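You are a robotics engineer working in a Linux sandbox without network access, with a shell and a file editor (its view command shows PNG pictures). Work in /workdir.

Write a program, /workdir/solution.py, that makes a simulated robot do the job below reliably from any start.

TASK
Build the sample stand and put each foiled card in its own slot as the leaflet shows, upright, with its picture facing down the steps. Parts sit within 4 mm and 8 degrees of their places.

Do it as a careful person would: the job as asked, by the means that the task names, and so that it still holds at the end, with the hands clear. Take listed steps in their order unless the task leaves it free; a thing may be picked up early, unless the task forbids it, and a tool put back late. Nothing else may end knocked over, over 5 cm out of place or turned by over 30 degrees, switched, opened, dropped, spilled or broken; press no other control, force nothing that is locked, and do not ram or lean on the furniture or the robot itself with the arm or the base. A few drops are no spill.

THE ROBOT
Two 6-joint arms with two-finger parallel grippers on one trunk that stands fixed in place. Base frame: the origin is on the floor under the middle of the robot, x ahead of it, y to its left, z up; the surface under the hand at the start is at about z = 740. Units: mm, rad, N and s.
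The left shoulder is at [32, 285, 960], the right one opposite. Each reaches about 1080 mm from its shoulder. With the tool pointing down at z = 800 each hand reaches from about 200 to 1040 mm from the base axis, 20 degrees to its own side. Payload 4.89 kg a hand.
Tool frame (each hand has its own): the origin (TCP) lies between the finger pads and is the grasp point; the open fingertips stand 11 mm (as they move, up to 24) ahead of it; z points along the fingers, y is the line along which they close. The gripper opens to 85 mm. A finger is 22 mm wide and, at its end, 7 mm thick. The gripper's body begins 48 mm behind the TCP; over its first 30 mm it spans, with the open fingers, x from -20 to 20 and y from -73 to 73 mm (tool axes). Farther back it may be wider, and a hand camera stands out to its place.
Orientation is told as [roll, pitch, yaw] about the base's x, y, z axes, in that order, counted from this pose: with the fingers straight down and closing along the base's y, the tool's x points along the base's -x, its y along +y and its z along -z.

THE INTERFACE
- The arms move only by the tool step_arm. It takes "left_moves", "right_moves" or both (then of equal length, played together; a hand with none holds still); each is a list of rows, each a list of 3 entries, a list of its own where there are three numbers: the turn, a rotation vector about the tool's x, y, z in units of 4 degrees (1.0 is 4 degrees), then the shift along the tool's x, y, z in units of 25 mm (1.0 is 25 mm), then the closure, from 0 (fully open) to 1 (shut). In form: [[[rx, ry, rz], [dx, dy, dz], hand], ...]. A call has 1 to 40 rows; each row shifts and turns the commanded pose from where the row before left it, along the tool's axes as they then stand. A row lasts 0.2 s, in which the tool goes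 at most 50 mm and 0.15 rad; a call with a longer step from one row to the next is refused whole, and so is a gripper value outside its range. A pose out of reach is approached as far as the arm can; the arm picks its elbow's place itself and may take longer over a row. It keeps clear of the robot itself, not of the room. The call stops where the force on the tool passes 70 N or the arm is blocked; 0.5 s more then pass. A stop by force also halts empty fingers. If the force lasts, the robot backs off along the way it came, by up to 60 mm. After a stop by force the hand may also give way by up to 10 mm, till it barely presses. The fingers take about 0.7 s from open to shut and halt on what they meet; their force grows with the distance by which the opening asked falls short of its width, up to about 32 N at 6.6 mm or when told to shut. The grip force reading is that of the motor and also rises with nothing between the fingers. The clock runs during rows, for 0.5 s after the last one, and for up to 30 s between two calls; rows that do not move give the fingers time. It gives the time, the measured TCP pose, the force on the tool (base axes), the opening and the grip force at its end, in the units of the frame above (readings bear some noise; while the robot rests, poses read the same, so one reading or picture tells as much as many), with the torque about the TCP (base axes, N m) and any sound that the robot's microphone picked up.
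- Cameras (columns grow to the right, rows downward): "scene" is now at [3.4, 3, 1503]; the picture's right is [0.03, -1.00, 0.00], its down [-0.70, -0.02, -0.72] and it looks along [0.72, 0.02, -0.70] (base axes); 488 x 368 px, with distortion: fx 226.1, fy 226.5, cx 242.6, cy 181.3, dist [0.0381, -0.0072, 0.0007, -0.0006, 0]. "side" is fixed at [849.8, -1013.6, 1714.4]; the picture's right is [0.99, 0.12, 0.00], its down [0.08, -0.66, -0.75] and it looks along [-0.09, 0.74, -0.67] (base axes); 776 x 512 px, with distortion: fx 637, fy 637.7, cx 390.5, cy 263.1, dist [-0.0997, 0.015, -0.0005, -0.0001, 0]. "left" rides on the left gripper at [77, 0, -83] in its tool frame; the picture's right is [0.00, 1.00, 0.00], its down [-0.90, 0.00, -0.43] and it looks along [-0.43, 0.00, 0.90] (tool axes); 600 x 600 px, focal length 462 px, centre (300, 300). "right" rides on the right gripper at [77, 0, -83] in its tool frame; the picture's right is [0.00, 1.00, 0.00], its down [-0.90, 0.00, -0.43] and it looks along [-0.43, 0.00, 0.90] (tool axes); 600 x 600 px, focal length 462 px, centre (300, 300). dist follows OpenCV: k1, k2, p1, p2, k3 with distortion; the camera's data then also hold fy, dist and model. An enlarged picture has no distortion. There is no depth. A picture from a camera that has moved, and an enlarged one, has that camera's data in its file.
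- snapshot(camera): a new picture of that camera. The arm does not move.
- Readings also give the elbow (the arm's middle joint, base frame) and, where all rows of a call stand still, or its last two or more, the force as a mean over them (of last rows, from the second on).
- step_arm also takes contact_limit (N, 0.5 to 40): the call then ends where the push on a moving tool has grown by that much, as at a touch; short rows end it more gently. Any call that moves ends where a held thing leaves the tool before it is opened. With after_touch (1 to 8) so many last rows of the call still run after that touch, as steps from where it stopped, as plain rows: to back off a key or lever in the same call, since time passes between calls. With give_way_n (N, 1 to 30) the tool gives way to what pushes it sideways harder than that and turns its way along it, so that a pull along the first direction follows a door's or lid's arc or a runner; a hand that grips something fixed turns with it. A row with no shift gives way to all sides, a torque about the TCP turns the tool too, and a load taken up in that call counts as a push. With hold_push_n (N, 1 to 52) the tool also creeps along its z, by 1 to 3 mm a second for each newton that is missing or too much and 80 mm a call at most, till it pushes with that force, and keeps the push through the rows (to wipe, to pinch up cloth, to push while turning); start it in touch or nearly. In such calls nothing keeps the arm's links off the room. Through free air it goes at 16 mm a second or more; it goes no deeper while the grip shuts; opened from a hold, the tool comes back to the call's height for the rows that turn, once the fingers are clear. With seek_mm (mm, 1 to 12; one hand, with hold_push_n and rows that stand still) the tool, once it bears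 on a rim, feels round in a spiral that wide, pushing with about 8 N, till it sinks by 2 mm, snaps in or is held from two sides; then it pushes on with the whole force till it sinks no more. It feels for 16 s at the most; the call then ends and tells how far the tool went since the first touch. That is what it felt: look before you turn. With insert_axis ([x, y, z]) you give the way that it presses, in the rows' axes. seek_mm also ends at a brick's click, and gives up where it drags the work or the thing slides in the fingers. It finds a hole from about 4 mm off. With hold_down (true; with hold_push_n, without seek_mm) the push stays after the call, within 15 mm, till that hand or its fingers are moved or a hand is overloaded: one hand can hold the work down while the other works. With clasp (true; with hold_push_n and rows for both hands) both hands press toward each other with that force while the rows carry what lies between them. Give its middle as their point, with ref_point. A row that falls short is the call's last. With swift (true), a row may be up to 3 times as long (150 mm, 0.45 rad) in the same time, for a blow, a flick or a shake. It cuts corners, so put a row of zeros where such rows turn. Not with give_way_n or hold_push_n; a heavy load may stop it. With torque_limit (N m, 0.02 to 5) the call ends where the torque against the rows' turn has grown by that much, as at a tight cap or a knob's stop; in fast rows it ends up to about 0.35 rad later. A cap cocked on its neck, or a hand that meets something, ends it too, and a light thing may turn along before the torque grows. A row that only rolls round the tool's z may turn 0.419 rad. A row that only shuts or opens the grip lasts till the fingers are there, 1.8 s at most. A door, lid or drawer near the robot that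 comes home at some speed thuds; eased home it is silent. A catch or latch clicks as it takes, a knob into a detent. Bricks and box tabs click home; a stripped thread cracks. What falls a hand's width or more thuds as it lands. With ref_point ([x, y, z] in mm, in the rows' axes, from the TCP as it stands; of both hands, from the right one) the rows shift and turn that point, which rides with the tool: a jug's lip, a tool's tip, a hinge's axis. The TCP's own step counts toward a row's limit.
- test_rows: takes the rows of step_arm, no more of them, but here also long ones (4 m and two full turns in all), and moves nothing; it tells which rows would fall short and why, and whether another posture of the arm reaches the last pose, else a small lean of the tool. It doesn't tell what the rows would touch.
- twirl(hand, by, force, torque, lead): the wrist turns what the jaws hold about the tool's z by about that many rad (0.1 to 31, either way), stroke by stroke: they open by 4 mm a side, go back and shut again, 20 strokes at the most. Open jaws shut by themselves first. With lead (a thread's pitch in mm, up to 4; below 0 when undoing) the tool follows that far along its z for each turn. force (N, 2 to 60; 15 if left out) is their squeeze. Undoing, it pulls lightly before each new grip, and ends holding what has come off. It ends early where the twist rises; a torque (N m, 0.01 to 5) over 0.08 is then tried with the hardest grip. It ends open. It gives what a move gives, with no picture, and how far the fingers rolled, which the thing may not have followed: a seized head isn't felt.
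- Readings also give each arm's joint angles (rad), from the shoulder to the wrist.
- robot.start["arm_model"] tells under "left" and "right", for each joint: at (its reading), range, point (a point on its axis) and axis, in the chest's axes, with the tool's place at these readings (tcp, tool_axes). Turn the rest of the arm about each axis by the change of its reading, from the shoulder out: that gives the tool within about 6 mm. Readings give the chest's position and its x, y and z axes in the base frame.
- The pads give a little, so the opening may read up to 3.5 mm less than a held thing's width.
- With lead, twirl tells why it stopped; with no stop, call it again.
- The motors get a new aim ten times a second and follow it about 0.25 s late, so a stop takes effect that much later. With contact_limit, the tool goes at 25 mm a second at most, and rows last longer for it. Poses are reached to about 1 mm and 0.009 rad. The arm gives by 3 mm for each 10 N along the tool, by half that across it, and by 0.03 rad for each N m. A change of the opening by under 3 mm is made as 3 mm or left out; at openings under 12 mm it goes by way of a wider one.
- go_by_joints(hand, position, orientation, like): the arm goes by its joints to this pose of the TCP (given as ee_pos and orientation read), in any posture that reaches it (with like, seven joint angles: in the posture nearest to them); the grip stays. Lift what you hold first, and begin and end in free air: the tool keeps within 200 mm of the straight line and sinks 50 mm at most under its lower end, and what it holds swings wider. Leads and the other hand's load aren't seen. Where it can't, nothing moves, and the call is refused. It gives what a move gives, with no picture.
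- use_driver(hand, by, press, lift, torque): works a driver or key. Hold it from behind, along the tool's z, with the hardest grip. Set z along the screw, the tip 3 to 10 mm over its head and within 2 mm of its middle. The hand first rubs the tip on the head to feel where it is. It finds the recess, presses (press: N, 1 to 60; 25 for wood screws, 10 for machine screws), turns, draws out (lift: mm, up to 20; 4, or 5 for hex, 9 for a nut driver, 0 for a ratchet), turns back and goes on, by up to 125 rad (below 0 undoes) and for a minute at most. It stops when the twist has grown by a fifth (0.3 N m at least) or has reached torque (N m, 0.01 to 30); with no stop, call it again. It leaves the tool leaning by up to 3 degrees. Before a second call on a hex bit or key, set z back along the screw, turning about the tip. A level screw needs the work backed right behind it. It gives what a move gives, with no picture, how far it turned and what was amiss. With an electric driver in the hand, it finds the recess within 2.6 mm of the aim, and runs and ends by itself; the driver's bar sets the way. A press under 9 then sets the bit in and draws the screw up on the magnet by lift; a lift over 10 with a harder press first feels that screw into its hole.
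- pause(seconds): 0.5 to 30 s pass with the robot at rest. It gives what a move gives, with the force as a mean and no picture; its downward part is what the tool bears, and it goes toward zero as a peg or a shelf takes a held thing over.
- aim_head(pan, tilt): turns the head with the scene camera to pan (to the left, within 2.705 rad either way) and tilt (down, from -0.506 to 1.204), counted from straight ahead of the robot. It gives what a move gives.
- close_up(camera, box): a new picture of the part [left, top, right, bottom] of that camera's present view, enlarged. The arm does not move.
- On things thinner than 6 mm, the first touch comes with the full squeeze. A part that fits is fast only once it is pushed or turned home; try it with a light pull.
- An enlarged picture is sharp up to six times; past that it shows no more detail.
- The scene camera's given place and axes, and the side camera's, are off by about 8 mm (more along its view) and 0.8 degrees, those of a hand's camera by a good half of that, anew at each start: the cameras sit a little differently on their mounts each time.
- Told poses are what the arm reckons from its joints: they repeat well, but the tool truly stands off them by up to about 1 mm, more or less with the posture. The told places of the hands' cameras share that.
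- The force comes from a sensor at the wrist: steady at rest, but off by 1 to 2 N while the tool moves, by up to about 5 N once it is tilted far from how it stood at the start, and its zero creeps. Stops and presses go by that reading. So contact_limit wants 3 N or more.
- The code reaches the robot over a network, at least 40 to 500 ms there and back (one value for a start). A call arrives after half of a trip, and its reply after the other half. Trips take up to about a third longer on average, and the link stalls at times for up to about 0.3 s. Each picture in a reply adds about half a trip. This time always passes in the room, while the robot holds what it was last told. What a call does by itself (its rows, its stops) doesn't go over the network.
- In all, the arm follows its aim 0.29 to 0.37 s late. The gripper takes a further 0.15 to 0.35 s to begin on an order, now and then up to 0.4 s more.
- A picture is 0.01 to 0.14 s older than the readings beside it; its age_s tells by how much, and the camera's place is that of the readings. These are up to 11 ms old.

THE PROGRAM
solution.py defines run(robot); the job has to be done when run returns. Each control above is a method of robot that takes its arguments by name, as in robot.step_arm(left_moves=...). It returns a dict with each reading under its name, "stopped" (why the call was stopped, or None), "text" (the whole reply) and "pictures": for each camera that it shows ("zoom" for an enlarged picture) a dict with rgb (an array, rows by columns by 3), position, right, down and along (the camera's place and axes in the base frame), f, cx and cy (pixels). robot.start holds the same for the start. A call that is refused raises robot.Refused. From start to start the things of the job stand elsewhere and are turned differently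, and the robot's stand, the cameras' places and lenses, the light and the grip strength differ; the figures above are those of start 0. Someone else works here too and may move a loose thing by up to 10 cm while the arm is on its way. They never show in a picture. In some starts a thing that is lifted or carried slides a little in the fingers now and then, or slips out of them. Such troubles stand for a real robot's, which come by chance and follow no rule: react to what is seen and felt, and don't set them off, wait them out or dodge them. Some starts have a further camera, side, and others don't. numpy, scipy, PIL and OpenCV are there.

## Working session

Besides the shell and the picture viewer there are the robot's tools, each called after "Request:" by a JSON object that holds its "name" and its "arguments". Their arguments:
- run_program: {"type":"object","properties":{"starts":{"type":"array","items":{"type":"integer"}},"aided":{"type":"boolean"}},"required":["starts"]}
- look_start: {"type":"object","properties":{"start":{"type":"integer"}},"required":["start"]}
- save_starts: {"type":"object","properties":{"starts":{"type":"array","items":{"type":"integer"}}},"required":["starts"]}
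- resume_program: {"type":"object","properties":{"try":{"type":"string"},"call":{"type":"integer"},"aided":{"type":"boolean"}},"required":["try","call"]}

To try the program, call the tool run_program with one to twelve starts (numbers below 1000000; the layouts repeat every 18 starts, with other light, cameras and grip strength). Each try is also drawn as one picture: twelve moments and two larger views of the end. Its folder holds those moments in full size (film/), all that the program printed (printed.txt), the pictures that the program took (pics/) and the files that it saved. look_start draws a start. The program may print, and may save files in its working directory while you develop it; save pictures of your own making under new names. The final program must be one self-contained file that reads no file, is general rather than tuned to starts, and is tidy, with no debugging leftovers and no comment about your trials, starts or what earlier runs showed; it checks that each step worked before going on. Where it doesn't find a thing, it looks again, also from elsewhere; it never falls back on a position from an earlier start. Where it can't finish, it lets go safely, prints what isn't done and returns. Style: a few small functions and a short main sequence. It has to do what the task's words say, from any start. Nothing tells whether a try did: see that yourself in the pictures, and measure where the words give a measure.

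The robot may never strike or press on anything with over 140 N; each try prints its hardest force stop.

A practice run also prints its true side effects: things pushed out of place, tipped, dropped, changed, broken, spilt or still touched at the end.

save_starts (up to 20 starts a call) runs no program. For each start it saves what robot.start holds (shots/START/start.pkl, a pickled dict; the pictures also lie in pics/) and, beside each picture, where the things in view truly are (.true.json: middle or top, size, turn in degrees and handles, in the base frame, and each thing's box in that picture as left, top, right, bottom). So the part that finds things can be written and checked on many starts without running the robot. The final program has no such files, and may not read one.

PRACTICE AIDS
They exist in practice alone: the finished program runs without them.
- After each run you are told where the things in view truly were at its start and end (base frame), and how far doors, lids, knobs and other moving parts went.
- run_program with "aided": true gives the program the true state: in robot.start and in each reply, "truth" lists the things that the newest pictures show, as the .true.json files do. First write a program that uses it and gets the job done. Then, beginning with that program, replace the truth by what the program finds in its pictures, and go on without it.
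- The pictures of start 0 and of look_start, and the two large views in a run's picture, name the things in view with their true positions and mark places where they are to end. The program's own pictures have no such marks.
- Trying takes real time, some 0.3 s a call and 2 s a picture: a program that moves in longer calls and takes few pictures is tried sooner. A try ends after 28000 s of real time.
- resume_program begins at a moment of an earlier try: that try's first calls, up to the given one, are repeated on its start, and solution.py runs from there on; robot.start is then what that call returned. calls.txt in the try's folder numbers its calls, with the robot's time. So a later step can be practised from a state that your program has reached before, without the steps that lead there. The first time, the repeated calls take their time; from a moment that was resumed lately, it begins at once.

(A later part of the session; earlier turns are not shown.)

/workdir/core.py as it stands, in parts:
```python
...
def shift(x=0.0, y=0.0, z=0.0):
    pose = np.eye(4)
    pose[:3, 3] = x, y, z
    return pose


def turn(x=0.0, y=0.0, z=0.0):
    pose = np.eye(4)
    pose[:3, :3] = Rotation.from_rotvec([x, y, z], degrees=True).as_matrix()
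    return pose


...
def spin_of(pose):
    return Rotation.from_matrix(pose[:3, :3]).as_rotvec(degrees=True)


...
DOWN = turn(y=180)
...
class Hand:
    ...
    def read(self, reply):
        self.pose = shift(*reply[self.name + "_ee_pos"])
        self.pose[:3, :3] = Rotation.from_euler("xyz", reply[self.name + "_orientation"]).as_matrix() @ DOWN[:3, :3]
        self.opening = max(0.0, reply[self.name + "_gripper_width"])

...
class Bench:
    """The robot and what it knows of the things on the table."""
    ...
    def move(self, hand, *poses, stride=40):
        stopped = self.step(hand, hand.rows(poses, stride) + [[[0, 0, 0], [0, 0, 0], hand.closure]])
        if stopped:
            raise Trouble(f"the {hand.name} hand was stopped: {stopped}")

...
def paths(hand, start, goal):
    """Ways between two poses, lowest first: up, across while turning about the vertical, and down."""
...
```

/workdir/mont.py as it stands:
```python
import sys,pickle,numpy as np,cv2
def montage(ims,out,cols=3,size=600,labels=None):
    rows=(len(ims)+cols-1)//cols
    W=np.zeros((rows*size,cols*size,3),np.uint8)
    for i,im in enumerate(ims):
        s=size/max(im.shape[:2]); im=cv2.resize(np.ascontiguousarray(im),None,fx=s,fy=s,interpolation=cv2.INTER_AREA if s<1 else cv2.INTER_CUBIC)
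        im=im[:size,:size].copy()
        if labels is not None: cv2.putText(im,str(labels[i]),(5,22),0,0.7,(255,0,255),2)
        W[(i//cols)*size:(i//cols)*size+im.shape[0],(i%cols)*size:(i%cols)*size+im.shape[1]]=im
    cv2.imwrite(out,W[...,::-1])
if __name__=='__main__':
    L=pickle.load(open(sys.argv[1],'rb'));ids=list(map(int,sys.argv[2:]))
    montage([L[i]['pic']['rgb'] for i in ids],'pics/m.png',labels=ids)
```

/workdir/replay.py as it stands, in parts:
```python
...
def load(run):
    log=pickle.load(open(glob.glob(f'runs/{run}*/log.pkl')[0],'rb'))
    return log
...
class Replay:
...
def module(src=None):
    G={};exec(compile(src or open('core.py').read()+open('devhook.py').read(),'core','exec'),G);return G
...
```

View /workdir/runs/006_start9/film.png

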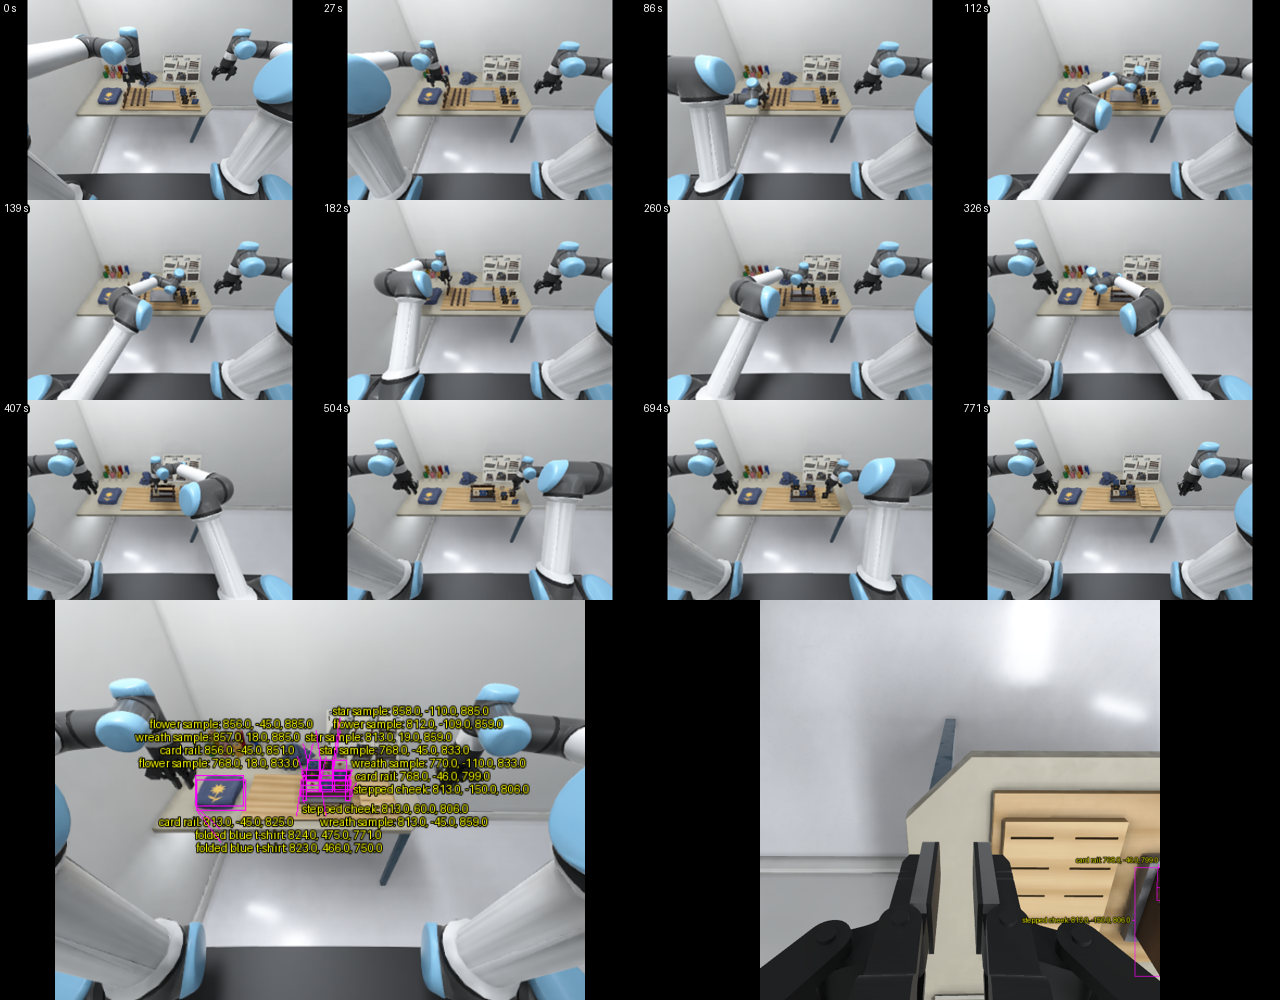

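```bash
cd /workdir && grep -v SURVEY runs/006_start9/printed.txt | sed 's/: the force on the tool changed.*//' | sed -n 17,105p | cut -c1-230; ls runs/006_start9/film
```

```text
   #33 feel went [  1.2  -0.2 -75. ] left 1.06 F [-0.1, -0.8, 0.9] T [0.13, 0.06, 0.09]
   #34 grip 0 -> 11.9  33.7 N  F [0.0, -0.7, 0.8]
   #37 fit(1 views) cheek* 0.83 d=0.12 0.06 -1.19 -0.11 -0.03 0.06 | plinth 0.77 d=0.31 -0.04 0.15 0.15 0.03 0.04
   #44 fit(3 views) cheek* 0.80 d=0.14 -0.01 -0.06 -0.02 -0.16 -0.02 | plinth 0.85 d=-0.26 0.11 0.29 -0.05 0.03 0.02 | cam 0.00 d=-0.02 -0.02 0.23 0.01 0.02 0.01
   #49 STOP stopped in row 13 (left hand)
   #49 feel went [-0.6  0.1 -4.2] left 1.90 F [0.9, -1.3, 1.0] T [0.18, 0.06, 0.1]
   #52 fit(1 views) cheek* 0.79 d=-0.06 -0.01 -0.00 -0.03 0.40 0.01 | plinth 0.87 d=-0.16 -0.08 -0.04 0.01 0.02 0.02
   #59 fit(3 views) cheek* 0.82 d=0.17 -0.01 -0.04 0.05 -0.28 -0.02 | plinth 0.88 d=-0.03 -0.14 0.09 -0.14 -0.03 -0.07 | cam 0.00 d=0.01 -0.02 0.09 0.01 0.03 0.00
   #64 feel went [-0.6 -0.2 -4.7] left 1.45 F [0.8, -1.4, 1.9] T [0.12, 0.11, 0.06]
   #67 fit(1 views) cheek* 0.81 d=-0.11 0.00 -0.05 -0.07 0.32 0.01 | plinth 0.86 d=0.50 0.10 0.01 0.15 -0.09 0.09
   #74 fit(3 views) cheek* 0.81 d=0.16 -0.01 0.07 -0.01 -0.44 -0.03 | plinth 0.86 d=-0.02 -0.02 -0.10 0.05 0.05 0.05 | cam 0.00 d=0.01 -0.01 0.14 0.02 0.03 0.01
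   #79 feel went [-0.7  0.3 -5. ] left 1.26 F [1.3, -0.9, 2.9] T [0.11, 0.19, 0.07]
   #82 fit(1 views) cheek* 0.78 d=-0.25 0.01 0.09 -0.04 0.30 0.02 | plinth 0.93 d=0.13 0.11 -0.10 -0.03 -0.09 -0.01
   #89 fit(3 views) cheek* 0.81 d=0.09 -0.01 -0.06 0.00 -0.08 -0.01 | plinth 0.89 d=-0.09 -0.05 0.08 -0.03 0.04 -0.01 | cam 0.00 d=0.01 0.00 0.14 0.02 0.02 0.00
   #94 feel went [-0.4  0.1 -6.2] left 0.46 F [0.8, -1.2, 0.0] T [0.11, 0.0, 0.03]
   #95 STOP stopped in row 13 (left hand)
   #95 feel went [-0.1 -0.3 -6.1] left 3.74 F [0.1, -0.3, 0.7] T [0.04, -0.05, 0.07]
   #96 grip 22 -> 22.3  0.0 N  F [-0.4, -0.8, 0.1]
   #98 fit(1 views) cheek 0.88 d=-0.25 0.32 0.12 -0.10 0.06 -0.04 | plinth 0.90 d=-0.59 0.04 -0.05 0.07 0.04 0.05
PLAN cheek None [886.56 305.86 751.7 ] left tool z [-0.    0.01 -1.  ] x [-1. -0.  0.] hold [10.  0. 48.] spare 73 74
   #100 fit(1 views) cheek 0.89 d=-0.70 -0.62 0.01 -0.00 0.11 -0.04
   #106 feel went [  0.1   0.9 -75.2] left 0.81 F [-1.0, 0.3, -0.5] T [-0.01, -0.12, 0.01]
   #107 grip 0 -> 11.9  33.9 N  F [-0.6, 0.9, -0.2]
   #110 fit(1 views) cheek* 0.90 d=0.20 0.16 0.32 -0.16 0.72 0.16 | plinth 0.87 d=1.20 0.38 0.01 -0.01 -0.11 -0.08
   #117 fit(3 views) cheek* 0.83 d=-0.02 0.02 -0.11 -0.03 0.13 0.05 | plinth 0.88 d=-0.05 -0.47 0.28 0.05 -0.00 0.07 | cam 0.00 d=0.02 -0.03 -0.05 0.06 0.03 0.00
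   #122 feel went [-0.2  0.2 -6. ] left 0.28 F [-0.7, 0.7, -1.0] T [-0.07, -0.08, 0.01]
   #123 STOP stopped in row 11 (left hand)
   #123 feel went [ 0.1 -0.2 -6.1] left 3.90 F [-0.6, 0.6, -0.5] T [-0.1, -0.03, 0.0]
   #124 grip 22 -> 22.0  0.0 N  F [-0.8, 0.9, -0.2]
   #126 fit(1 views) cheek 0.87 d=-0.58 0.13 -0.14 0.09 0.04 -0.20 | plinth 0.95 d=-0.61 0.33 -0.19 0.02 0.09 0.01
PLAN rail None [802.69 240.56 751.96] left tool z [-0.  0. -1.] x [-1. -0.  0.] hold [-0.    0.   26.83] spare 156 67
   #128 fit(1 views) rail 0.82 d=0.29 -0.36 -0.12 -0.01 0.00 -0.06
   #134 feel went [  1.   -1.  -22.9] left 1.04 F [-0.6, 0.5, -0.3] T [-0.03, -0.08, 0.04]
   #135 grip 0 -> 20.0  34.7 N  F [-0.4, 0.6, -0.6]
   #138 fit(1 views) rail* 0.67 d=0.11 -0.06 0.38 0.05 -0.38 0.22 | cheek 0.60 d=0.58 -0.53 -0.09 0.02 -0.04 0.09 | cheek 0.91 d=0.70 -0.54 0.11 -0.03 0.16 0.05
   #145 fit(3 views) rail* 0.78 d=-0.09 -0.04 0.12 -0.01 0.10 -0.05 | cheek 0.99 d=0.00 0.21 -0.21 -0.04 -0.14 -0.02 | cheek 0.92 d=-0.08 -0.12 0.06 -0.12 0.08 -0.08 | cam 0.00 d=0.06 -0.05 -0.03 0.05 0.04 0.00
   #150 feel went [-0.1 -0.2 -6.1] left 0.24 F [-0.7, 0.6, -0.9] T [-0.06, -0.08, 0.02]
   #151 STOP stopped in row 13 (left hand)
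   #151 feel went [-0.3  0.  -8.5] left 1.47 F [-0.7, 1.1, 0.5] T [-0.13, -0.1, 0.03]
   #152 grip 30 -> 29.9  0.0 N  F [-0.8, 0.8, -0.5]
   #154 fit(1 views) rail 0.93 d=-0.26 0.19 -0.09 -0.01 -0.06 -0.04 | cheek 0.96 d=-0.14 0.18 -0.03 -0.11 -0.14 0.15 | cheek 0.63 d=-0.08 -0.08 -0.02 -0.03 -0.01 0.03
PLAN rail None [802.73 130.34 751.88] left tool z [ 0.26  0.   -0.97] x [-0.97 -0.   -0.26] hold [ 6.17 -0.   28.61] spare 188 62
   #156 fit(1 views) rail 0.87 d=0.06 -0.23 0.15 -0.00 -0.12 -0.02
   #162 feel went [ -0.2   0.4 -20. ] left 0.31 F [0.0, -0.1, 0.5] T [0.03, 0.05, 0.05]
   #163 grip 0 -> 20.0  33.9 N  F [0.2, 0.3, 0.2]
   #166 fit(1 views) rail* 0.84 d=-0.42 0.05 -0.20 -0.02 0.27 0.25 | cheek 0.78 d=0.27 0.59 -0.49 0.21 0.13 -0.50 | cheek 0.00 d=0.00 -0.00 0.00 -0.00 -0.00 0.00
   #173 fit(3 views) rail* 0.88 d=0.07 -0.00 0.05 -0.09 -0.07 -0.02 | cheek 0.89 d=0.14 -0.07 -0.40 0.07 -0.01 0.05 | cheek 0.90 d=-0.32 0.32 -0.28 -0.13 -0.03 -0.07 | cam 0.00 d=0.01 -0.02 -0.09 0.02 0.03 -0.01
   #178 feel went [-0.2 -0.3 -5.4] left 0.70 F [-0.2, 0.2, -0.7] T [-0.02, -0.02, 0.01]
   #179 feel went [ 0.1  0.4 -8.9] left 1.71 F [-0.7, -0.3, 1.6] T [-0.16, 0.0, 0.0]
   #180 grip 30 -> 30.4  0.1 N  F [-0.6, 0.6, -0.5]
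   #182 fit(1 views) rail 0.88 d=0.28 0.03 -0.01 0.02 0.02 -0.06 | cheek 0.00 d=-0.00 -0.00 0.00 0.00 -0.00 -0.00 | cheek 0.95 d=0.11 0.16 -0.12 0.05 -0.04 -0.09
PLAN rail None [802.75 185.3  752.17] right tool z [ 0.38  0.   -0.92] x [-0.92 -0.   -0.38] hold [-9.12  0.   28.84] spare 38 67
   #185 fit(1 views) rail 0.89 d=-1.00 -0.59 -0.53 -0.01 0.01 -0.02
   #191 feel went [  0.1   0.1 -20.5] left 0.15 F [-0.1, 0.5, 0.1] T [-0.06, -0.03, -0.03]
   #192 grip 0 -> 20.0  33.9 N  F [-0.2, 0.8, 0.4]
   #195 fit(1 views) rail* 0.84 d=0.40 -0.06 0.06 0.08 -0.35 -0.20 | cheek 0.83 d=-1.04 0.13 0.09 -0.05 -0.03 0.03 | cheek 0.79 d=-0.53 -0.46 -0.06 0.03 -0.04 -0.15
   #202 fit(3 views) rail* 0.90 d=-0.11 -0.02 0.21 0.11 0.13 0.03 | cheek 0.88 d=0.14 -0.67 0.44 0.03 -0.02 0.03 | cheek 0.91 d=0.11 -0.15 0.20 -0.07 -0.02 0.07 | cam 0.00 d=0.04 0.00 -0.12 0.02 0.05 0.04
   #207 feel went [ 0.5  0.  -5.5] left 0.71 F [0.2, -0.6, -0.7] T [0.08, 0.02, 0.03]
   #208 STOP stopped in row 14 (right hand)
   #208 feel went [-0.1 -0.5 -7.9] left 2.68 F [0.4, -0.4, 0.3] T [0.12, 0.04, 0.03]
   #209 grip 30 -> 30.4  0.0 N  F [-0.1, -0.4, -0.2]
   #211 fit(1 views) rail 0.93 d=0.13 0.16 -0.03 -0.01 0.03 -0.02 | cheek 0.97 d=-0.05 0.49 -0.15 -0.18 -0.12 0.36 | cheek 0.00 d=0.00 0.00 0.00 -0.00 0.00 0.00
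PLAN card ('cream', 'flower') [ 752.24 -333.04  750.99] right tool z [-0.01 -0.   -1.  ] x [-0. -1.  0.] hold [-0.    0.   73.82] spare 212 70
   #213 fit(1 views) card 0.94 d=0.26 0.24 0.07 -0.04 0.00 0.55
   #219 feel went [ -0.3  -0.1 -30. ] left 0.66 F [-0.5, -0.1, 0.3] T [0.02, -0.08, 0.0]
   #220 grip 0 -> 2.3  28.0 N  F [-0.5, -0.1, 0.5]
   #223 fit(1 views) card* 0.88 d=-0.58 -0.33 1.28 -0.02 -0.08 -0.13 | rail 0.97 d=0.25 0.50 0.04 -0.01 0.02 -0.07
   #230 fit(3 views) card* 0.90 d=-0.19 -0.04 0.38 -0.04 -0.04 -0.11 | rail 0.96 d=-0.35 -0.21 0.07 -0.16 0.16 -0.11 | cam 0.00 d=0.04 -0.03 -0.03 0.02 0.05 0.01
   #235 feel went [ 0.2  0.7 -5.7] left 0.79 F [-0.1, -0.1, 0.1] T [0.03, -0.02, -0.01]
   #236 STOP stopped in row 13 (right hand)
   #236 feel went [-0.1 -0.8 -8.3] left 2.00 F [-0.1, -0.4, 1.2] T [0.08, -0.03, 0.0]
   #237 grip 14 -> 13.9  0.1 N  F [0.1, -0.4, 1.0]
   #239 fit(1 views) card 0.96 d=-0.05 0.46 0.07 0.07 -0.03 0.52 | rail 0.93 d=0.05 0.20 0.08 0.00 -0.04 0.14
PLAN card ('blue', 'star') [ 853.26 -246.53  751.  ] right tool z [-0.  0. -1.] x [ 0. -1. -0.] hold [-0.    0.   73.82] spare 100 102
   #241 fit(1 views) card 0.50 d=-0.30 1.33 0.07 0.08 -0.00 0.25
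   #247 feel went [ -1.9  -1.3 -31.7] left 1.54 F [0.0, -0.1, 0.4] T [0.03, 0.0, 0.0]
   #248 grip 0 -> 2.3  28.6 N  F [1.9, 0.0, 0.9]
   #251 fit(1 views) card* 0.84 d=0.00 -0.27 1.16 0.02 0.08 -0.15 | rail 0.97 d=0.10 0.07 0.08 -0.02 -0.02 0.04
   #258 fit(3 views) card* 0.91 d=-0.04 -0.08 0.09 -0.03 -0.06 -0.15 | rail 0.94 d=0.00 -0.03 -0.09 -0.27 -0.04 0.03 | cam 0.00 d=0.02 -0.03 -0.07 0.02 0.04 0.00
   #263 feel went [-0.2 -0.1 -6.8] left 0.83 F [-0.1, -0.6, 0.2] T [0.09, -0.04, -0.01]
   #264 feel went [ 0.2  0.2 -8.4] left 0.81 F [-0.5, -0.1, 3.4] T [-0.05, -0.01, -0.01]
   #265 grip 14 -> 13.9  0.0 N  F [0.1, -0.2, 0.5]
   #267 fit(1 views) card 0.95 d=0.20 0.13 0.04 -0.05 0.00 0.31 | rail 0.96 d=-0.34 0.22 0.10 0.00 -0.05 -0.23
PLAN card ('black', 'wreath') [ 702.02 -246.89  751.83] right tool z [-0. -0. -1.] x [-0. -1.  0.] hold [-0.    0.   73.82] spare 245 129
   #269 fit(1 views) card 0.57 d=-0.15 -0.15 0.09 0.00 -0.01 0.02
   #275 feel went [ -0.1   0.1 -32.2] left 0.76 F [-0.2, -0.2, 0.4] T [0.05, -0.03, 0.01]
   #276 grip 0 -> 2.3  27.8 N  F [-0.3, -0.3, 0.4]
   #279 fit(1 views) card* 0.88 d=0.23 -0.28 0.66 0.19 0.12 -0.18 | rail 0.94 d=0.25 0.29 0.03 0.03 0.10 0.09
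   #286 fit(3 views) card* 0.94 d=-0.27 -0.05 0.27 0.00 0.15 -0.07 | rail 0.97 d=0.04 -0.01 -0.14 -0.21 0.05 -0.05 | cam 0.00 d=0.02 -0.03 -0.08 0.01 0.04 0.00
00_0s.png
01_27s.png
02_86s.png
03_112s.png
04_139s.png
05_182s.png
06_260s.png
07_326s.png
08_407s.png
09_504s.png
10_694s.png
11_771s.png
```

```bash
cd /workdir && grep -o '"name": "[a-z ]*sample"[^}]*' shots/0/pics/000_scene.true.json | head -1; python3 - <<'EOF'
import json
print([t for t in json.load(open('/workdir/shots/0/pics/000_scene.true.json'))['things'] if 'sample' in t['name']][0])
EOF
cat > track.py <<'EOF'
"""track.py RUN a b: asked and measured motion of the calls a..b"""
from replay import *
G=module();globals().update(G)
log=load(sys.argv[1]);a,b=map(int,sys.argv[2:4]);B=Bench(Replay(log));t=0
for n,(name,k,r) in enumerate(log[:b+1]):
    if 'left_ee_pos' not in r: continue
    old={h:h.pose for h in B.hands}
    for h in B.hands:h.read(r)
    dt=r['t']-t;t=r['t']
    if n<a or name!='step_arm':continue
    for h in B.hands:
        rows=k.get(h.name+'_moves')
        if not rows:continue
        p=old[h]
        for w,d,c in rows: p=p@shift(*np.array(d)*25)@turn(*np.array(w)*4)
        print(n,h.name[0],len(rows),'%.1fs'%dt,'asked',p[:3,3]-old[h][:3,3],'err',h.pose[:3,3]-p[:3,3],'rot err',spin_of(h.pose@inv(p)),'F',r[h.name+'_contact_force'],'STOP' if r['stopped'] else '')
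EOF
python3 track.py 006_start9 38 95 | cut -c1-170; python3 track.py 006_start9 241 265| cut -c1-170;  python3 replay.py 006_start9 230 -own >/dev/null
```

```text
"name": "flower sample", "centre": [753.0, -333.0, 789.0], "size": [55.0, 2.0, 75.0], "yaw": -90.0, "tilt": 0, "foot_top_z": [752.0, 827.0], "box": [311, 176, 327, 186]
{'name': 'flower sample', 'centre': [753.0, -333.0, 789.0], 'size': [55.0, 2.0, 75.0], 'yaw': -90.0, 'tilt': 0, 'foot_top_z': [752.0, 827.0], 'box': [311, 176, 327, 186]}
38 l 5 2.1s asked [ 45.6   -0.43 -23.13] err [0.8  0.23 0.13] rot err [0.   0.01 0.03] F [0.0, -1.2, -0.2] 
39 l 3 1.4s asked [ -0.8   -0.23 -16.13] err [-0.1   0.43  0.03] rot err [0.   0.01 0.03] F [0.3, -1.0, 0.6] 
40 l 2 1.1s asked [ 0.1  -0.43 -0.03] err [-0.2  -0.67 -0.37] rot err [0.   0.01 0.03] F [-0.2, -1.2, 0.1] 
41 l 2 1.2s asked [0.2  0.67 0.37] err [-0.2   0.63  0.43] rot err [0.   0.01 0.03] F [0.3, -1.2, -0.2] 
42 l 2 1.3s asked [ 0.2  -0.63 -0.43] err [ 0.1  -0.17 -0.47] rot err [0.   0.01 0.03] F [0.0, -1.2, 0.0] 
45 l 2 1.7s asked [-0.43  0.28 -0.56] err [ 0.43 -0.48  0.76] rot err [-0.01 -0.15 -0.01] F [0.1, -1.0, -0.2] 
46 l 2 1.2s asked [-0.43  0.48 -0.76] err [-0.47  0.82 -0.54] rot err [-0.01  0.31 -0.52] F [-0.3, -1.1, -0.1] 
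47 l 2 1.2s asked [ 0.47 -0.82  0.54] err [ 0.53 -0.28  0.36] rot err [-0.01 -0.21 -0.01] F [0.0, -1.2, -0.5] 
48 l 2 1.4s asked [-0.53  0.28 -0.36] err [ 0.23 -0.48 -0.04] rot err [-0.01 -0.21 -0.01] F [-0.1, -1.0, -0.1] 
49 l 13 3.4s asked [ 0.  0. -6.] err [-0.6  0.1  1.8] rot err [-0.    0.11  0.11] F [0.9, -1.3, 1.0] STOP
50 l 6 2.0s asked [ 0.6 -0.1 24.2] err [0.5 0.3 0.1] rot err [-0.    0.23  0.11] F [0.0, -0.9, -0.9] 
51 l 5 1.8s asked [-45.73   0.18  22.44] err [-1.17  0.22 -0.34] rot err [-0.12  0.02  0.06] F [0.1, -1.3, -0.5] 
53 l 5 2.1s asked [ 46.03  -0.3  -24.75] err [-0.03  0.    0.85] rot err [-0.1  -0.15  0.02] F [-0.1, -1.0, -0.4] 
54 l 3 1.4s asked [  0.03  -0.   -16.85] err [ 0.47 -0.1  -0.25] rot err [ 0.43 -0.09  0.07] F [-0.2, -1.4, -0.2] 
55 l 2 1.1s asked [-0.47  0.1   0.25] err [ 0.77  0.2  -0.45] rot err [-0.04  0.42  0.1 ] F [-0.3, -1.6, -0.6] 
56 l 2 1.2s asked [-0.77 -0.2   0.45] err [-0.63  0.2   0.05] rot err [-0.04 -0.09  0.1 ] F [-0.4, -1.0, -0.3] 
57 l 2 1.3s asked [ 0.63 -0.2  -0.05] err [-0.33 -0.9  -0.05] rot err [-0.04 -0.09 -0.42] F [-0.5, -1.2, 0.0] 
60 l 2 1.7s asked [ 0.06  0.79 -1.03] err [0.34 0.31 0.43] rot err [0.01 0.14 0.15] F [0.0, -1.3, -0.3] 
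61 l 2 1.2s asked [-0.34 -0.31 -0.43] err [ 0.14  0.31 -0.27] rot err [ 0.01 -0.26  0.15] F [-0.3, -1.1, -0.1] 
62 l 2 1.2s asked [-0.14 -0.31  0.27] err [-0.56 -0.49 -0.07] rot err [ 0.01  0.14 -0.36] F [-0.2, -1.0, -0.2] 
63 l 2 1.3s asked [0.56 0.49 0.07] err [0.54 0.51 0.03] rot err [0.01 0.26 0.15] F [-0.3, -1.0, -0.2] 
64 l 13 3.4s asked [ 0.  0. -6.] err [-0.6 -0.2  1.3] rot err [-0. -0.  0.] F [0.8, -1.4, 1.9] 
65 l 6 2.0s asked [ 0.6  0.2 24.7] err [ 0.1  0.2 -1. ] rot err [-0. -0.  0.] F [-0.1, -1.4, -0.3] 
66 l 5 1.7s asked [-45.64  -0.68  23.47] err [ 0.24 -0.42  0.03] rot err [ 0.01 -0.37  0.15] F [0.3, -1.2, -0.5] 
68 l 5 2.1s asked [ 45.45   0.46 -25.28] err [-0.45 -0.06 -0.32] rot err [-0.06 -0.05  0.07] F [-0.2, -1.1, -0.2] 
69 l 3 1.4s asked [  0.45   0.06 -15.68] err [ 0.05  0.04 -0.42] rot err [-0.06 -0.05  0.07] F [0.0, -1.0, 0.0] 
70 l 2 1.3s asked [-0.05 -0.04  0.42] err [ 0.15 -0.06  0.48] rot err [-0.06  0.07 -0.44] F [0.0, -0.4, 0.2] 
71 l 2 1.2s asked [-0.15  0.06 -0.48] err [ 0.15 -0.16  0.38] rot err [-0.06  0.07  0.07] F [0.0, -0.6, -0.2] 
72 l 2 1.2s asked [-0.15  0.16 -0.38] err [ 0.05 -0.16 -0.92] rot err [-0.06  0.07  0.07] F [0.0, -1.1, -0.2] 
75 l 2 1.7s asked [-0.04  0.15 -0.81] err [ 0.04 -0.25  0.01] rot err [ 0.19 -0.09 -0.01] F [0.0, -1.0, 0.2] 
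76 l 2 1.4s asked [-0.04  0.25 -0.01] err [-0.06 -0.05 -0.09] rot err [ 0.19 -0.09 -0.12] F [-0.2, -1.0, -0.4] 
77 l 2 1.2s asked [0.06 0.05 0.09] err [0.04 0.65 0.41] rot err [-0.28 -0.09  0.03] F [-0.1, -1.4, -0.3] 
78 l 2 1.2s asked [-0.04 -0.65 -0.41] err [ 0.34 -0.35  0.21] rot err [ 0.19  0.43 -0.01] F [0.4, -0.4, 0.3] 
79 l 13 3.7s asked [ 0.  0. -6.] err [-0.7  0.3  1. ] rot err [-0.11 -0.    0.07] F [1.3, -0.9, 2.9] 
80 l 7 2.2s asked [ 0.7 -0.3 25. ] err [ 0.   0.4 -1.4] rot err [ 0.   -0.34  0.  ] F [-0.2, -0.9, -0.7] 
81 l 5 1.9s asked [-45.34  -0.12  23.69] err [-0.16 -0.58  0.41] rot err [ 0.19  0.03 -0.01] F [0.2, -1.3, -0.4] 
83 l 5 2.1s asked [ 45.44   0.74 -25.56] err [-0.24  0.66 -0.14] rot err [-0.22 -0.08  0.1 ] F [-0.1, -1.0, -0.2] 
84 l 3 1.4s asked [  0.24  -0.66 -15.86] err [ 0.16 -0.74  0.16] rot err [0.26 0.04 0.07] F [-0.1, -0.8, -0.4] 
85 l 2 1.1s asked [-0.16  0.74 -0.16] err [-0.04  0.66 -0.04] rot err [-0.22  0.03  0.1 ] F [-0.2, -1.1, -0.2] 
86 l 2 1.2s asked [ 0.04 -0.66  0.04] err [ 0.26 -0.34 -0.54] rot err [-0.22  0.03  0.1 ] F [0.0, -1.0, -0.1] 
87 l 2 1.2s asked [-0.26  0.34  0.54] err [ 0.16 -0.44  0.56] rot err [ 0.26  0.03 -0.45] F [-0.4, -0.9, -1.0] 
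90 l 2 1.8s asked [-0.32  0.4  -1.87] err [0.22 0.1  0.17] rot err [ 0.21 -0.1   0.04] F [-0.4, -0.9, -0.3] 
91 l 2 1.2s asked [-0.22 -0.1  -0.17] err [-0.58  0.2  -0.03] rot err [-0.22  0.01  0.03] F [-0.5, -0.9, -0.1] 
92 l 2 1.2s asked [ 0.58 -0.2   0.03] err [-0.08  0.2   0.07] rot err [-0.22 -0.05  0.03] F [-0.5, -0.9, -0.2] 
93 l 2 1.2s asked [ 0.08 -0.2  -0.07] err [-0.08  0.   -0.03] rot err [0.26 0.01 0.06] F [-0.1, -1.2, -0.7] 
94 l 13 3.4s asked [ 0.  0. -6.] err [-0.4  0.1 -0.2] rot err [-0.05 -0.06 -0.08] F [0.8, -1.2, 0.0] 
95 l 13 3.1s asked [ 0.4 -0.1 -9.8] err [-0.5 -0.2  3.7] rot err [-0.05 -0.17 -0.02] F [0.1, -0.3, 0.7] STOP
242 r 3 1.6s asked [ -1.43  -0.45 -28.31] err [0.53 0.25 0.21] rot err [-0.12 -0.15 -0.16] F [-0.2, -0.6, 0.6] 
243 r 2 1.2s asked [-0.53 -0.25 -0.21] err [ 0.03 -0.45 -0.39] rot err [0.28 0.14 0.13] F [-0.1, -0.4, 0.4] 
244 r 2 1.2s asked [-0.03  0.45  0.39] err [-0.07 -0.05  0.01] rot err [0.22 0.14 0.13] F [-0.3, -0.6, 0.5] 
245 r 2 1.2s asked [ 0.07  0.05 -0.01] err [-0.17 -0.15  1.01] rot err [-0.35  0.13 -0.33] F [-0.4, -0.3, 0.0] 
246 r 2 1.2s asked [ 0.17  0.15 -1.01] err [ 0.73  0.85 -0.19] rot err [ 0.22 -0.38  0.13] F [-0.4, -0.5, -0.3] 
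247 r 11 3.0s asked [ -0.73  -0.85 -30.81] err [-1.17 -0.45 -0.89] rot err [-0.12  0.02  0.13] F [0.0, -0.1, 0.4] 
248 r 2 1.8s asked [0. 0. 0.] err [0.9 0.3 0.6] rot err [ 0.   -0.29 -0.06] F [1.9, 0.0, 0.9] 
249 r 6 2.0s asked [ 0.  0. 35.] err [-0.6 -0.4 -0.1] rot err [-0.    0.29  0.06] F [-0.1, -0.2, -0.5] 
250 r 10 2.9s asked [-83.25 156.39  67.35] err [0.15 0.11 0.05] rot err [0.29 0.23 0.02] F [-0.2, -1.0, 0.3] 
252 r 7 2.5s asked [ -0.63  44.96 -26.13] err [ 0.13  0.24 -0.27] rot err [-0.25  0.13 -0.28] F [-0.3, -0.4, 0.3] 
253 r 3 1.4s asked [ -0.13  -0.24 -15.73] err [-0.27  0.04 -0.07] rot err [-0.25 -0.39  0.35] F [0.3, 0.1, 0.6] 
254 r 2 1.2s asked [ 0.27 -0.04  0.07] err [ 0.93 -0.16  0.13] rot err [ 0.2   0.13 -0.22] F [-0.2, -0.5, 0.3] 
255 r 2 1.1s asked [-0.93  0.16 -0.13] err [-0.27 -0.16  0.23] rot err [ 0.2   0.13 -0.22] F [-0.5, -0.2, -0.4] 
256 r 2 1.2s asked [ 0.27  0.16 -0.23] err [-0.27 -0.06  0.13] rot err [-0.31  0.13  0.35] F [-0.1, -0.3, 0.2] 
259 r 2 1.8s asked [ 0.21  0.12 -1.82] err [-0.01 -0.12 -0.28] rot err [ 0.27 -0.29  0.17] F [-0.4, 0.1, 0.3] 
260 r 2 1.2s asked [0.01 0.12 0.28] err [ 0.19  0.08 -0.18] rot err [-0.19  0.16 -0.4 ] F [0.0, 0.1, 0.0] 
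261 r 2 1.2s asked [-0.19 -0.08  0.18] err [-0.01  0.08 -0.18] rot err [-0.25 -0.3   0.17] F [-0.2, -0.2, 0.6] 
262 r 2 1.2s asked [ 0.01 -0.08  0.18] err [0.09 0.08 0.82] rot err [0.26 0.22 0.17] F [-0.3, -0.6, 0.2] 
263 r 13 3.4s asked [ 0.  0. -6.] err [-0.2 -0.1 -0.8] rot err [ 0.   -0.11 -0.  ] F [-0.1, -0.6, 0.2] 
264 r 12 3.2s asked [ 0.2  0.1 -9.2] err [0.  0.1 0.8] rot err [-0.11 -0.17 -0.12] F [-0.5, -0.1, 3.4] 
265 r 2 1.6s asked [0. 0. 0.] err [ 0.   0.1 -1.1] rot err [-0. -0.  0.] F [0.1, -0.2, 0.5] 
```

```bash
cd /workdir && cat > t7.py <<'EOF'
from replay import *
G=module();globals().update(G)
log=load('006_start9');B=Bench(Replay(log));cmd={h:h.pose for h in B.hands}
np.set_printoptions(precision=2,suppress=True,linewidth=200)
print(log[40][2]['text'])
for n,(name,k,r) in enumerate(log[:266]):
    if 'left_ee_pos' not in r: continue
    for h in B.hands:h.read(r)
    if name!='step_arm':continue
    for h in B.hands:
        rows=k.get(h.name+'_moves')
        if not rows:continue
        p=cmd[h]
        for w,d,c in rows: p=p@shift(*np.array(d)*25)@turn(*np.array(w)*4)
        cmd[h]=p
        if n<15 or 38<=n<=64 or 241<n:print(n,h.name[0],r[h.name+'_ee_pos'],r[h.name+'_orientation'],'vs chain',h.pose[:3,3]-p[:3,3],spin_of(h.pose@inv(p)),r[h.name+'_joint angles'])
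        if r['stopped']:cmd[h]=h.pose
EOF
python3 t7.py
```

```text
t: 98.5
left_ee_pos: [814.1, -150.8, 823.1]
left_orientation: [0.002, -0.392, 0.0]
left_contact_force: [-0.2, -1.2, 0.1]
left_torque: [0.16, 0.05, 0.08]
left_gripper_width: 11.9
left_gripper_force: 34.1
left_joint angles: [0.559, 1.178, 0.0, 0.675, 2.19, 1.777, 0.524]
left_elbow: [388.9, 206.1, 1122.9]
right_ee_pos: [560.5, -429.0, 1029.9]
right_orientation: [-0.002, 0.003, 0.0]
right_contact_force: [-0.2, 0.2, 0.3]
right_torque: [-0.03, -0.03, -0.01]
right_gripper_width: 85.3
right_gripper_force: 0.1
right_joint angles: [-0.288, 0.017, 0.0, 1.845, 1.859, 1.573, -0.288]
right_elbow: [69.2, -414.9, 1385.0]
left joints allow a turn about the tool's z of: [3.491, -2.443]
chest position: [0.3, -0.0, 960.2]
chest axes: [[1.0, 0.0, 0.0], [0.0, 1.0, 0.0], [0.0, 0.0, 1.0]]
head pan, tilt: [0.0, 0.759]
1 l [560.6, 430.8, 1030.1] [0.0, 0.0, 0.0] vs chain [0.6 0.8 0.1] [0. 0. 0.] [-0.293, 0.017, 0.0, 1.847, 1.862, 1.571, -0.293]
2 r [559.8, -430.2, 1030.4] [0.002, 0.0, -0.002] vs chain [-0.3 -0.2  0.4] [ 0.11 -0.   -0.11] [-0.291, 0.014, 0.0, 1.847, 1.861, 1.569, -0.291]
4 l [774.5, 86.7, 971.2] [-0.002, -0.004, -1.578] vs chain [ 0.77  0.7  -0.6 ] [-0.23  0.12 -0.11] [0.265, 0.747, 0.0, 0.972, 1.719, 1.567, -1.312]
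6 l [694.0, 6.8, 982.1] [0.005, -0.005, -0.005] vs chain [ 0.62  0.58 -0.02] [ 0.06 -0.17 -0.1 ] [0.401, 0.656, 0.0, 1.101, 1.761, 1.578, 0.396]
8 l [773.8, 7.1, 951.8] [0.003, 0.171, 1.564] vs chain [0.5  0.87 0.02] [ 0.26 -0.   -0.22] [0.312, 0.812, 0.0, 0.932, 1.792, 1.407, 1.88]
10 l [732.8, 173.8, 1028.3] [-0.007, 0.258, -0.002] vs chain [ 0.95  0.62 -0.03] [-0.12 -0.22 -0.07] [0.148, 0.7, 0.0, 0.866, 1.311, 1.527, 0.14]
12 l [662.9, 284.2, 999.8] [0.004, 0.005, -0.002] vs chain [0.82 0.81 0.16] [ 0.11  0.06 -0.03] [0.003, 0.316, 0.0, 1.569, 1.88, 1.574, 0.002]
14 l [559.5, 430.1, 1029.4] [-0.002, 0.002, -0.002] vs chain [ 0.43  0.91 -0.05] [-0.    0.17 -0.15] [-0.291, 0.016, 0.0, 1.848, 1.862, 1.571, -0.293]
38 l [815.1, -149.9, 839.6] [0.002, -0.392, 0.0] vs chain [2.07 0.92 1.41] [-0.15 -0.13  0.04] [0.557, 1.162, 0.0, 0.663, 2.164, 1.777, 0.522]
39 l [814.2, -149.7, 823.5] [0.002, -0.392, 0.0] vs chain [2.   1.31 1.44] [-0.15 -0.13  0.07] [0.557, 1.175, 0.0, 0.679, 2.192, 1.777, 0.524]
40 l [814.1, -150.8, 823.1] [0.002, -0.392, 0.0] vs chain [1.8  0.65 1.07] [-0.14 -0.12  0.1 ] [0.559, 1.178, 0.0, 0.675, 2.19, 1.777, 0.524]
41 l [814.1, -149.5, 823.9] [0.002, -0.392, 0.0] vs chain [1.59 1.28 1.49] [-0.14 -0.11  0.14] [0.557, 1.175, 0.0, 0.679, 2.192, 1.777, 0.524]
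42 l [814.4, -150.3, 823.0] [0.002, -0.392, 0.0] vs chain [1.69 1.11 1.02] [-0.14 -0.11  0.17] [0.559, 1.178, 0.0, 0.675, 2.19, 1.777, 0.524]
45 l [814.4, -150.5, 823.2] [0.002, -0.392, 0.0] vs chain [2.12 0.63 1.78] [-0.16 -0.25  0.17] [0.559, 1.178, 0.0, 0.675, 2.19, 1.777, 0.524]
46 l [813.5, -149.2, 821.9] [0.002, -0.384, -0.009] vs chain [1.64 1.44 1.24] [-0.17  0.06 -0.35] [0.555, 1.176, 0.0, 0.679, 2.185, 1.768, 0.515]
47 l [814.5, -150.3, 822.8] [0.002, -0.393, 0.0] vs chain [2.16 1.16 1.61] [-0.19 -0.15 -0.36] [0.559, 1.178, 0.0, 0.674, 2.19, 1.777, 0.524]
48 l [814.2, -150.5, 822.4] [0.002, -0.393, 0.0] vs chain [2.39 0.68 1.57] [-0.2  -0.36 -0.37] [0.559, 1.178, 0.0, 0.675, 2.19, 1.777, 0.524]
49 l [813.6, -150.4, 818.2] [0.002, -0.391, 0.002] vs chain [1.83 0.76 3.37] [-0.2  -0.24 -0.25] [0.559, 1.182, 0.0, 0.679, 2.196, 1.775, 0.525]
50 l [814.7, -150.2, 842.5] [0.002, -0.389, 0.002] vs chain [0.5 0.3 0.1] [-0.    0.23  0.11] [0.557, 1.161, 0.0, 0.66, 2.154, 1.775, 0.524]
51 l [767.8, -149.8, 864.6] [0.0, -0.389, 0.002] vs chain [-0.59  0.43 -0.05] [-0.12  0.25  0.18] [0.586, 1.021, 0.0, 0.874, 2.225, 1.784, 0.553]
53 l [813.8, -150.1, 840.7] [0.001, -0.399, 0.001] vs chain [-0.72  0.52  0.59] [-0.22  0.1   0.2 ] [0.559, 1.155, 0.0, 0.677, 2.175, 1.78, 0.524]
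54 l [814.3, -150.2, 823.6] [0.011, -0.398, -0.002] vs chain [-0.28  0.36  0.34] [0.22 0.01 0.27] [0.56, 1.18, 0.0, 0.674, 2.189, 1.787, 0.524]
55 l [814.6, -149.9, 823.4] [0.002, -0.389, 0.002] vs chain [ 0.49  0.55 -0.12] [0.17 0.43 0.37] [0.557, 1.178, 0.0, 0.672, 2.183, 1.775, 0.524]
56 l [813.2, -149.9, 823.9] [0.002, -0.398, 0.002] vs chain [-0.13  0.75 -0.06] [0.13 0.34 0.46] [0.559, 1.171, 0.0, 0.686, 2.199, 1.78, 0.525]
57 l [813.5, -151.0, 823.8] [0.002, -0.398, -0.007] vs chain [-0.46 -0.15 -0.12] [0.09 0.25 0.05] [0.559, 1.173, 0.0, 0.686, 2.201, 1.777, 0.517]
60 l [813.9, -149.9, 823.2] [0.002, -0.389, 0.002] vs chain [-0.12  0.16  0.31] [0.1  0.39 0.2 ] [0.557, 1.178, 0.0, 0.674, 2.185, 1.775, 0.525]
61 l [813.7, -149.9, 822.5] [0.002, -0.396, 0.002] vs chain [0.02 0.47 0.05] [0.11 0.14 0.35] [0.559, 1.175, 0.0, 0.684, 2.199, 1.78, 0.524]
62 l [813.0, -150.7, 822.7] [0.002, -0.389, -0.007] vs chain [-0.53 -0.02 -0.02] [ 0.12  0.28 -0.01] [0.559, 1.176, 0.0, 0.679, 2.189, 1.772, 0.517]
63 l [814.1, -149.7, 822.8] [0.002, -0.387, 0.002] vs chain [0.01 0.49 0.01] [0.13 0.54 0.14] [0.557, 1.178, 0.0, 0.674, 2.183, 1.775, 0.524]
64 l [813.5, -149.9, 818.1] [0.002, -0.387, 0.002] vs chain [-0.65  0.3   1.31] [0.13 0.54 0.14] [0.557, 1.182, 0.0, 0.677, 2.192, 1.773, 0.524]
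242 r [852.8, -246.6, 856.1] [0.002, 0.002, 1.576] vs chain [ 0.66  0.12 -0.31] [-0.24 -0.23 -0.07] [0.051, 0.892, 0.0, 1.014, 1.904, 1.573, -1.527]
243 r [852.3, -247.3, 855.5] [0.007, -0.005, 1.581] vs chain [ 0.69 -0.33 -0.7 ] [ 0.03 -0.09  0.06] [0.047, 0.892, 0.0, 1.012, 1.899, 1.566, -1.534]
244 r [852.2, -246.9, 855.9] [0.007, -0.004, 1.581] vs chain [ 0.61 -0.38 -0.69] [0.25 0.04 0.19] [0.047, 0.892, 0.0, 1.014, 1.899, 1.566, -1.534]
245 r [852.1, -247.0, 856.9] [0.007, 0.006, 1.573] vs chain [ 0.44 -0.54  0.32] [-0.1   0.18 -0.15] [0.051, 0.892, 0.0, 1.011, 1.895, 1.576, -1.524]
246 r [853.0, -246.0, 855.7] [-0.002, -0.004, 1.581] vs chain [1.16 0.31 0.13] [ 0.12 -0.2  -0.02] [0.049, 0.89, 0.0, 1.019, 1.911, 1.567, -1.532]
247 r [851.1, -247.3, 824.0] [0.005, 0.002, 1.581] vs chain [ 0.09 -0.08 -0.77] [-0.   -0.18  0.1 ] [0.049, 0.92, 0.0, 1.047, 1.962, 1.573, -1.532]
248 r [852.0, -247.0, 824.6] [0.0, 0.002, 1.58] vs chain [ 0.99  0.22 -0.17] [ 0.   -0.47  0.05] [0.049, 0.918, 0.0, 1.049, 1.967, 1.573, -1.531]
249 r [851.4, -247.4, 859.5] [0.005, 0.002, 1.581] vs chain [ 0.11 -0.18 -0.27] [-0.   -0.18  0.1 ] [0.049, 0.885, 0.0, 1.016, 1.895, 1.573, -1.532]
250 r [768.3, -90.9, 926.9] [0.004, -0.005, 1.574] vs chain [-0.25 -0.22 -0.49] [0.28 0.05 0.13] [0.26, 0.754, 0.0, 1.075, 1.827, 1.566, -1.312]
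252 r [767.8, -45.7, 900.5] [0.002, 0.003, 1.572] vs chain [-0.24  0.15 -0.53] [ 0.03  0.18 -0.15] [0.319, 0.826, 0.0, 1.018, 1.841, 1.574, -1.255]
253 r [767.4, -45.9, 884.7] [-0.007, 0.003, 1.583] vs chain [-0.57  0.19 -0.6 ] [-0.22 -0.21  0.2 ] [0.319, 0.833, 0.0, 1.049, 1.887, 1.576, -1.262]
254 r [768.6, -46.1, 884.9] [0.002, -0.005, 1.573] vs chain [ 0.36  0.03 -0.47] [-0.01 -0.07 -0.02] [0.316, 0.838, 0.0, 1.038, 1.876, 1.566, -1.257]
255 r [767.4, -46.1, 885.0] [0.002, -0.005, 1.573] vs chain [ 0.09 -0.13 -0.24] [ 0.19  0.06 -0.24] [0.316, 0.834, 0.0, 1.044, 1.878, 1.566, -1.257]
256 r [767.4, -46.0, 884.9] [0.002, 0.004, 1.583] vs chain [-0.19 -0.2  -0.11] [-0.12  0.19  0.11] [0.319, 0.838, 0.0, 1.038, 1.873, 1.574, -1.264]
259 r [767.6, -46.0, 882.8] [-0.005, -0.005, 1.583] vs chain [-0.2  -0.32 -0.39] [ 0.14 -0.1   0.28] [0.318, 0.833, 0.0, 1.052, 1.894, 1.567, -1.265]
260 r [767.8, -45.8, 882.9] [0.003, 0.003, 1.573] vs chain [-0.01 -0.23 -0.58] [-0.05  0.06 -0.12] [0.319, 0.84, 0.0, 1.037, 1.874, 1.573, -1.255]
261 r [767.6, -45.8, 882.9] [-0.005, 0.004, 1.583] vs chain [-0.01 -0.15 -0.76] [-0.3  -0.24  0.05] [0.319, 0.836, 0.0, 1.047, 1.888, 1.576, -1.262]
262 r [767.7, -45.8, 883.9] [0.004, -0.005, 1.583] vs chain [ 0.08 -0.07  0.06] [-0.03 -0.02  0.22] [0.316, 0.836, 0.0, 1.042, 1.878, 1.566, -1.265]
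263 r [767.5, -45.9, 877.1] [0.002, -0.005, 1.583] vs chain [-0.11 -0.17 -0.74] [-0.03 -0.14  0.22] [0.316, 0.843, 0.0, 1.049, 1.892, 1.566, -1.265]
264 r [767.7, -45.7, 868.7] [0.001, -0.003, 1.581] vs chain [-0.09 -0.08  0.06] [-0.14 -0.31  0.1 ] [0.318, 0.85, 0.0, 1.058, 1.906, 1.567, -1.265]
265 r [767.7, -45.6, 867.6] [0.001, -0.003, 1.581] vs chain [-0.09  0.02 -1.04] [-0.14 -0.31  0.1 ] [0.318, 0.852, 0.0, 1.058, 1.908, 1.567, -1.265]
```

```bash
cd /workdir && cat core.py > solution.py && cat >> solution.py <<'EOF'

def run(robot):
    np.set_printoptions(precision=2, suppress=True, linewidth=170)
    import pickle
    b = Bench(robot); h = b.left; out = []
    b.move(h, *next(paths(h, h.pose, shift(780.3, 20.4, 930.2) @ turn(z=20) @ turn(y=-22.2) @ DOWN)))
    base = h.pose; now = base; out.append(('base', base, base))
    for name, step, n in (('x', shift(x=.25), 12), ('y', shift(y=.25), 12), ('z', shift(z=-.25), 12), ('-x', shift(x=-.25), 12), ('ry', turn(y=.125), 10), ('rz', turn(z=.125), 10), ('z2', shift(z=-2), 8)):
        for i in range(n):
            goal = step @ now if name[0] != 'r' else now @ step
            d = inv(now) @ goal
            b.step(h, [[(spin_of(d) / 4).tolist(), (d[:3, 3] / 25).tolist(), 0]])
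            now = goal
            out.append((name, now, h.pose))
    pickle.dump(out, open('ramp.pkl', 'wb'))
EOF
```

```text
(no output)
```

Request:
{"name": "run_program", "arguments": {"starts": [9]}}

```text
start 9: the program ran to its end; ended at 81 s after 77 calls; force stops 0; side effects: none; picture: runs/007_start9/film.png
truly, at the start (base frame, mm): stepped cheek middle [720.0, 305.0, 798.0], turned -90.0 degrees; stepped cheek middle [886.0, 305.0, 798.0], turned -90.0 degrees; card rail middle [803.0, 240.0, 761.0], turned 0.0 degrees; flower sample middle [753.0, -333.0, 789.0], turned -90.0 degrees; star sample middle [853.0, -247.0, 789.0], turned -90.0 degrees; wreath sample middle [703.0, -247.0, 789.0], turned -90.0 degrees; card rail middle [803.0, 185.0, 761.0], turned 0.0 degrees; star sample middle [803.0, -333.0, 789.0], turned -90.0 degrees; wreath sample middle [903.0, -247.0, 789.0], turned -90.0 degrees; flower sample middle [703.0, -333.0, 789.0], turned -90.0 degrees; card rail middle [803.0, 130.0, 761.0], turned 0.0 degrees; wreath sample middle [803.0, -247.0, 789.0], turned -90.0 degrees; flower sample middle [753.0, -247.0, 789.0], turned -90.0 degrees; star sample middle [853.0, -333.0, 789.0], turned -90.0 degrees
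truly, at the end (base frame, mm): stepped cheek middle [720.0, 305.0, 798.0], turned -90.0 degrees; stepped cheek middle [886.0, 305.0, 798.0], turned -90.0 degrees; card rail middle [803.0, 240.0, 761.0], turned 0.0 degrees; flower sample middle [753.0, -333.0, 789.0], turned -90.0 degrees; star sample middle [853.0, -247.0, 789.0], turned -90.0 degrees; wreath sample middle [703.0, -247.0, 789.0], turned -90.0 degrees; card rail middle [803.0, 185.0, 761.0], turned 0.0 degrees; star sample middle [803.0, -333.0, 789.0], turned -90.0 degrees; wreath sample middle [903.0, -247.0, 789.0], turned -90.0 degrees; flower sample middle [703.0, -333.0, 789.0], turned -90.0 degrees; card rail middle [803.0, 130.0, 761.0], turned 0.0 degrees; wreath sample middle [803.0, -247.0, 789.0], turned -90.0 degrees; flower sample middle [753.0, -247.0, 789.0], turned -90.0 degrees; star sample middle [853.0, -333.0, 789.0], turned -90.0 degrees; stand plinth middle [813.0, -45.0, 761.0], turned -90.0 degrees; work board middle [803.0, -25.0, 752.0], turned -90.0 degrees
```

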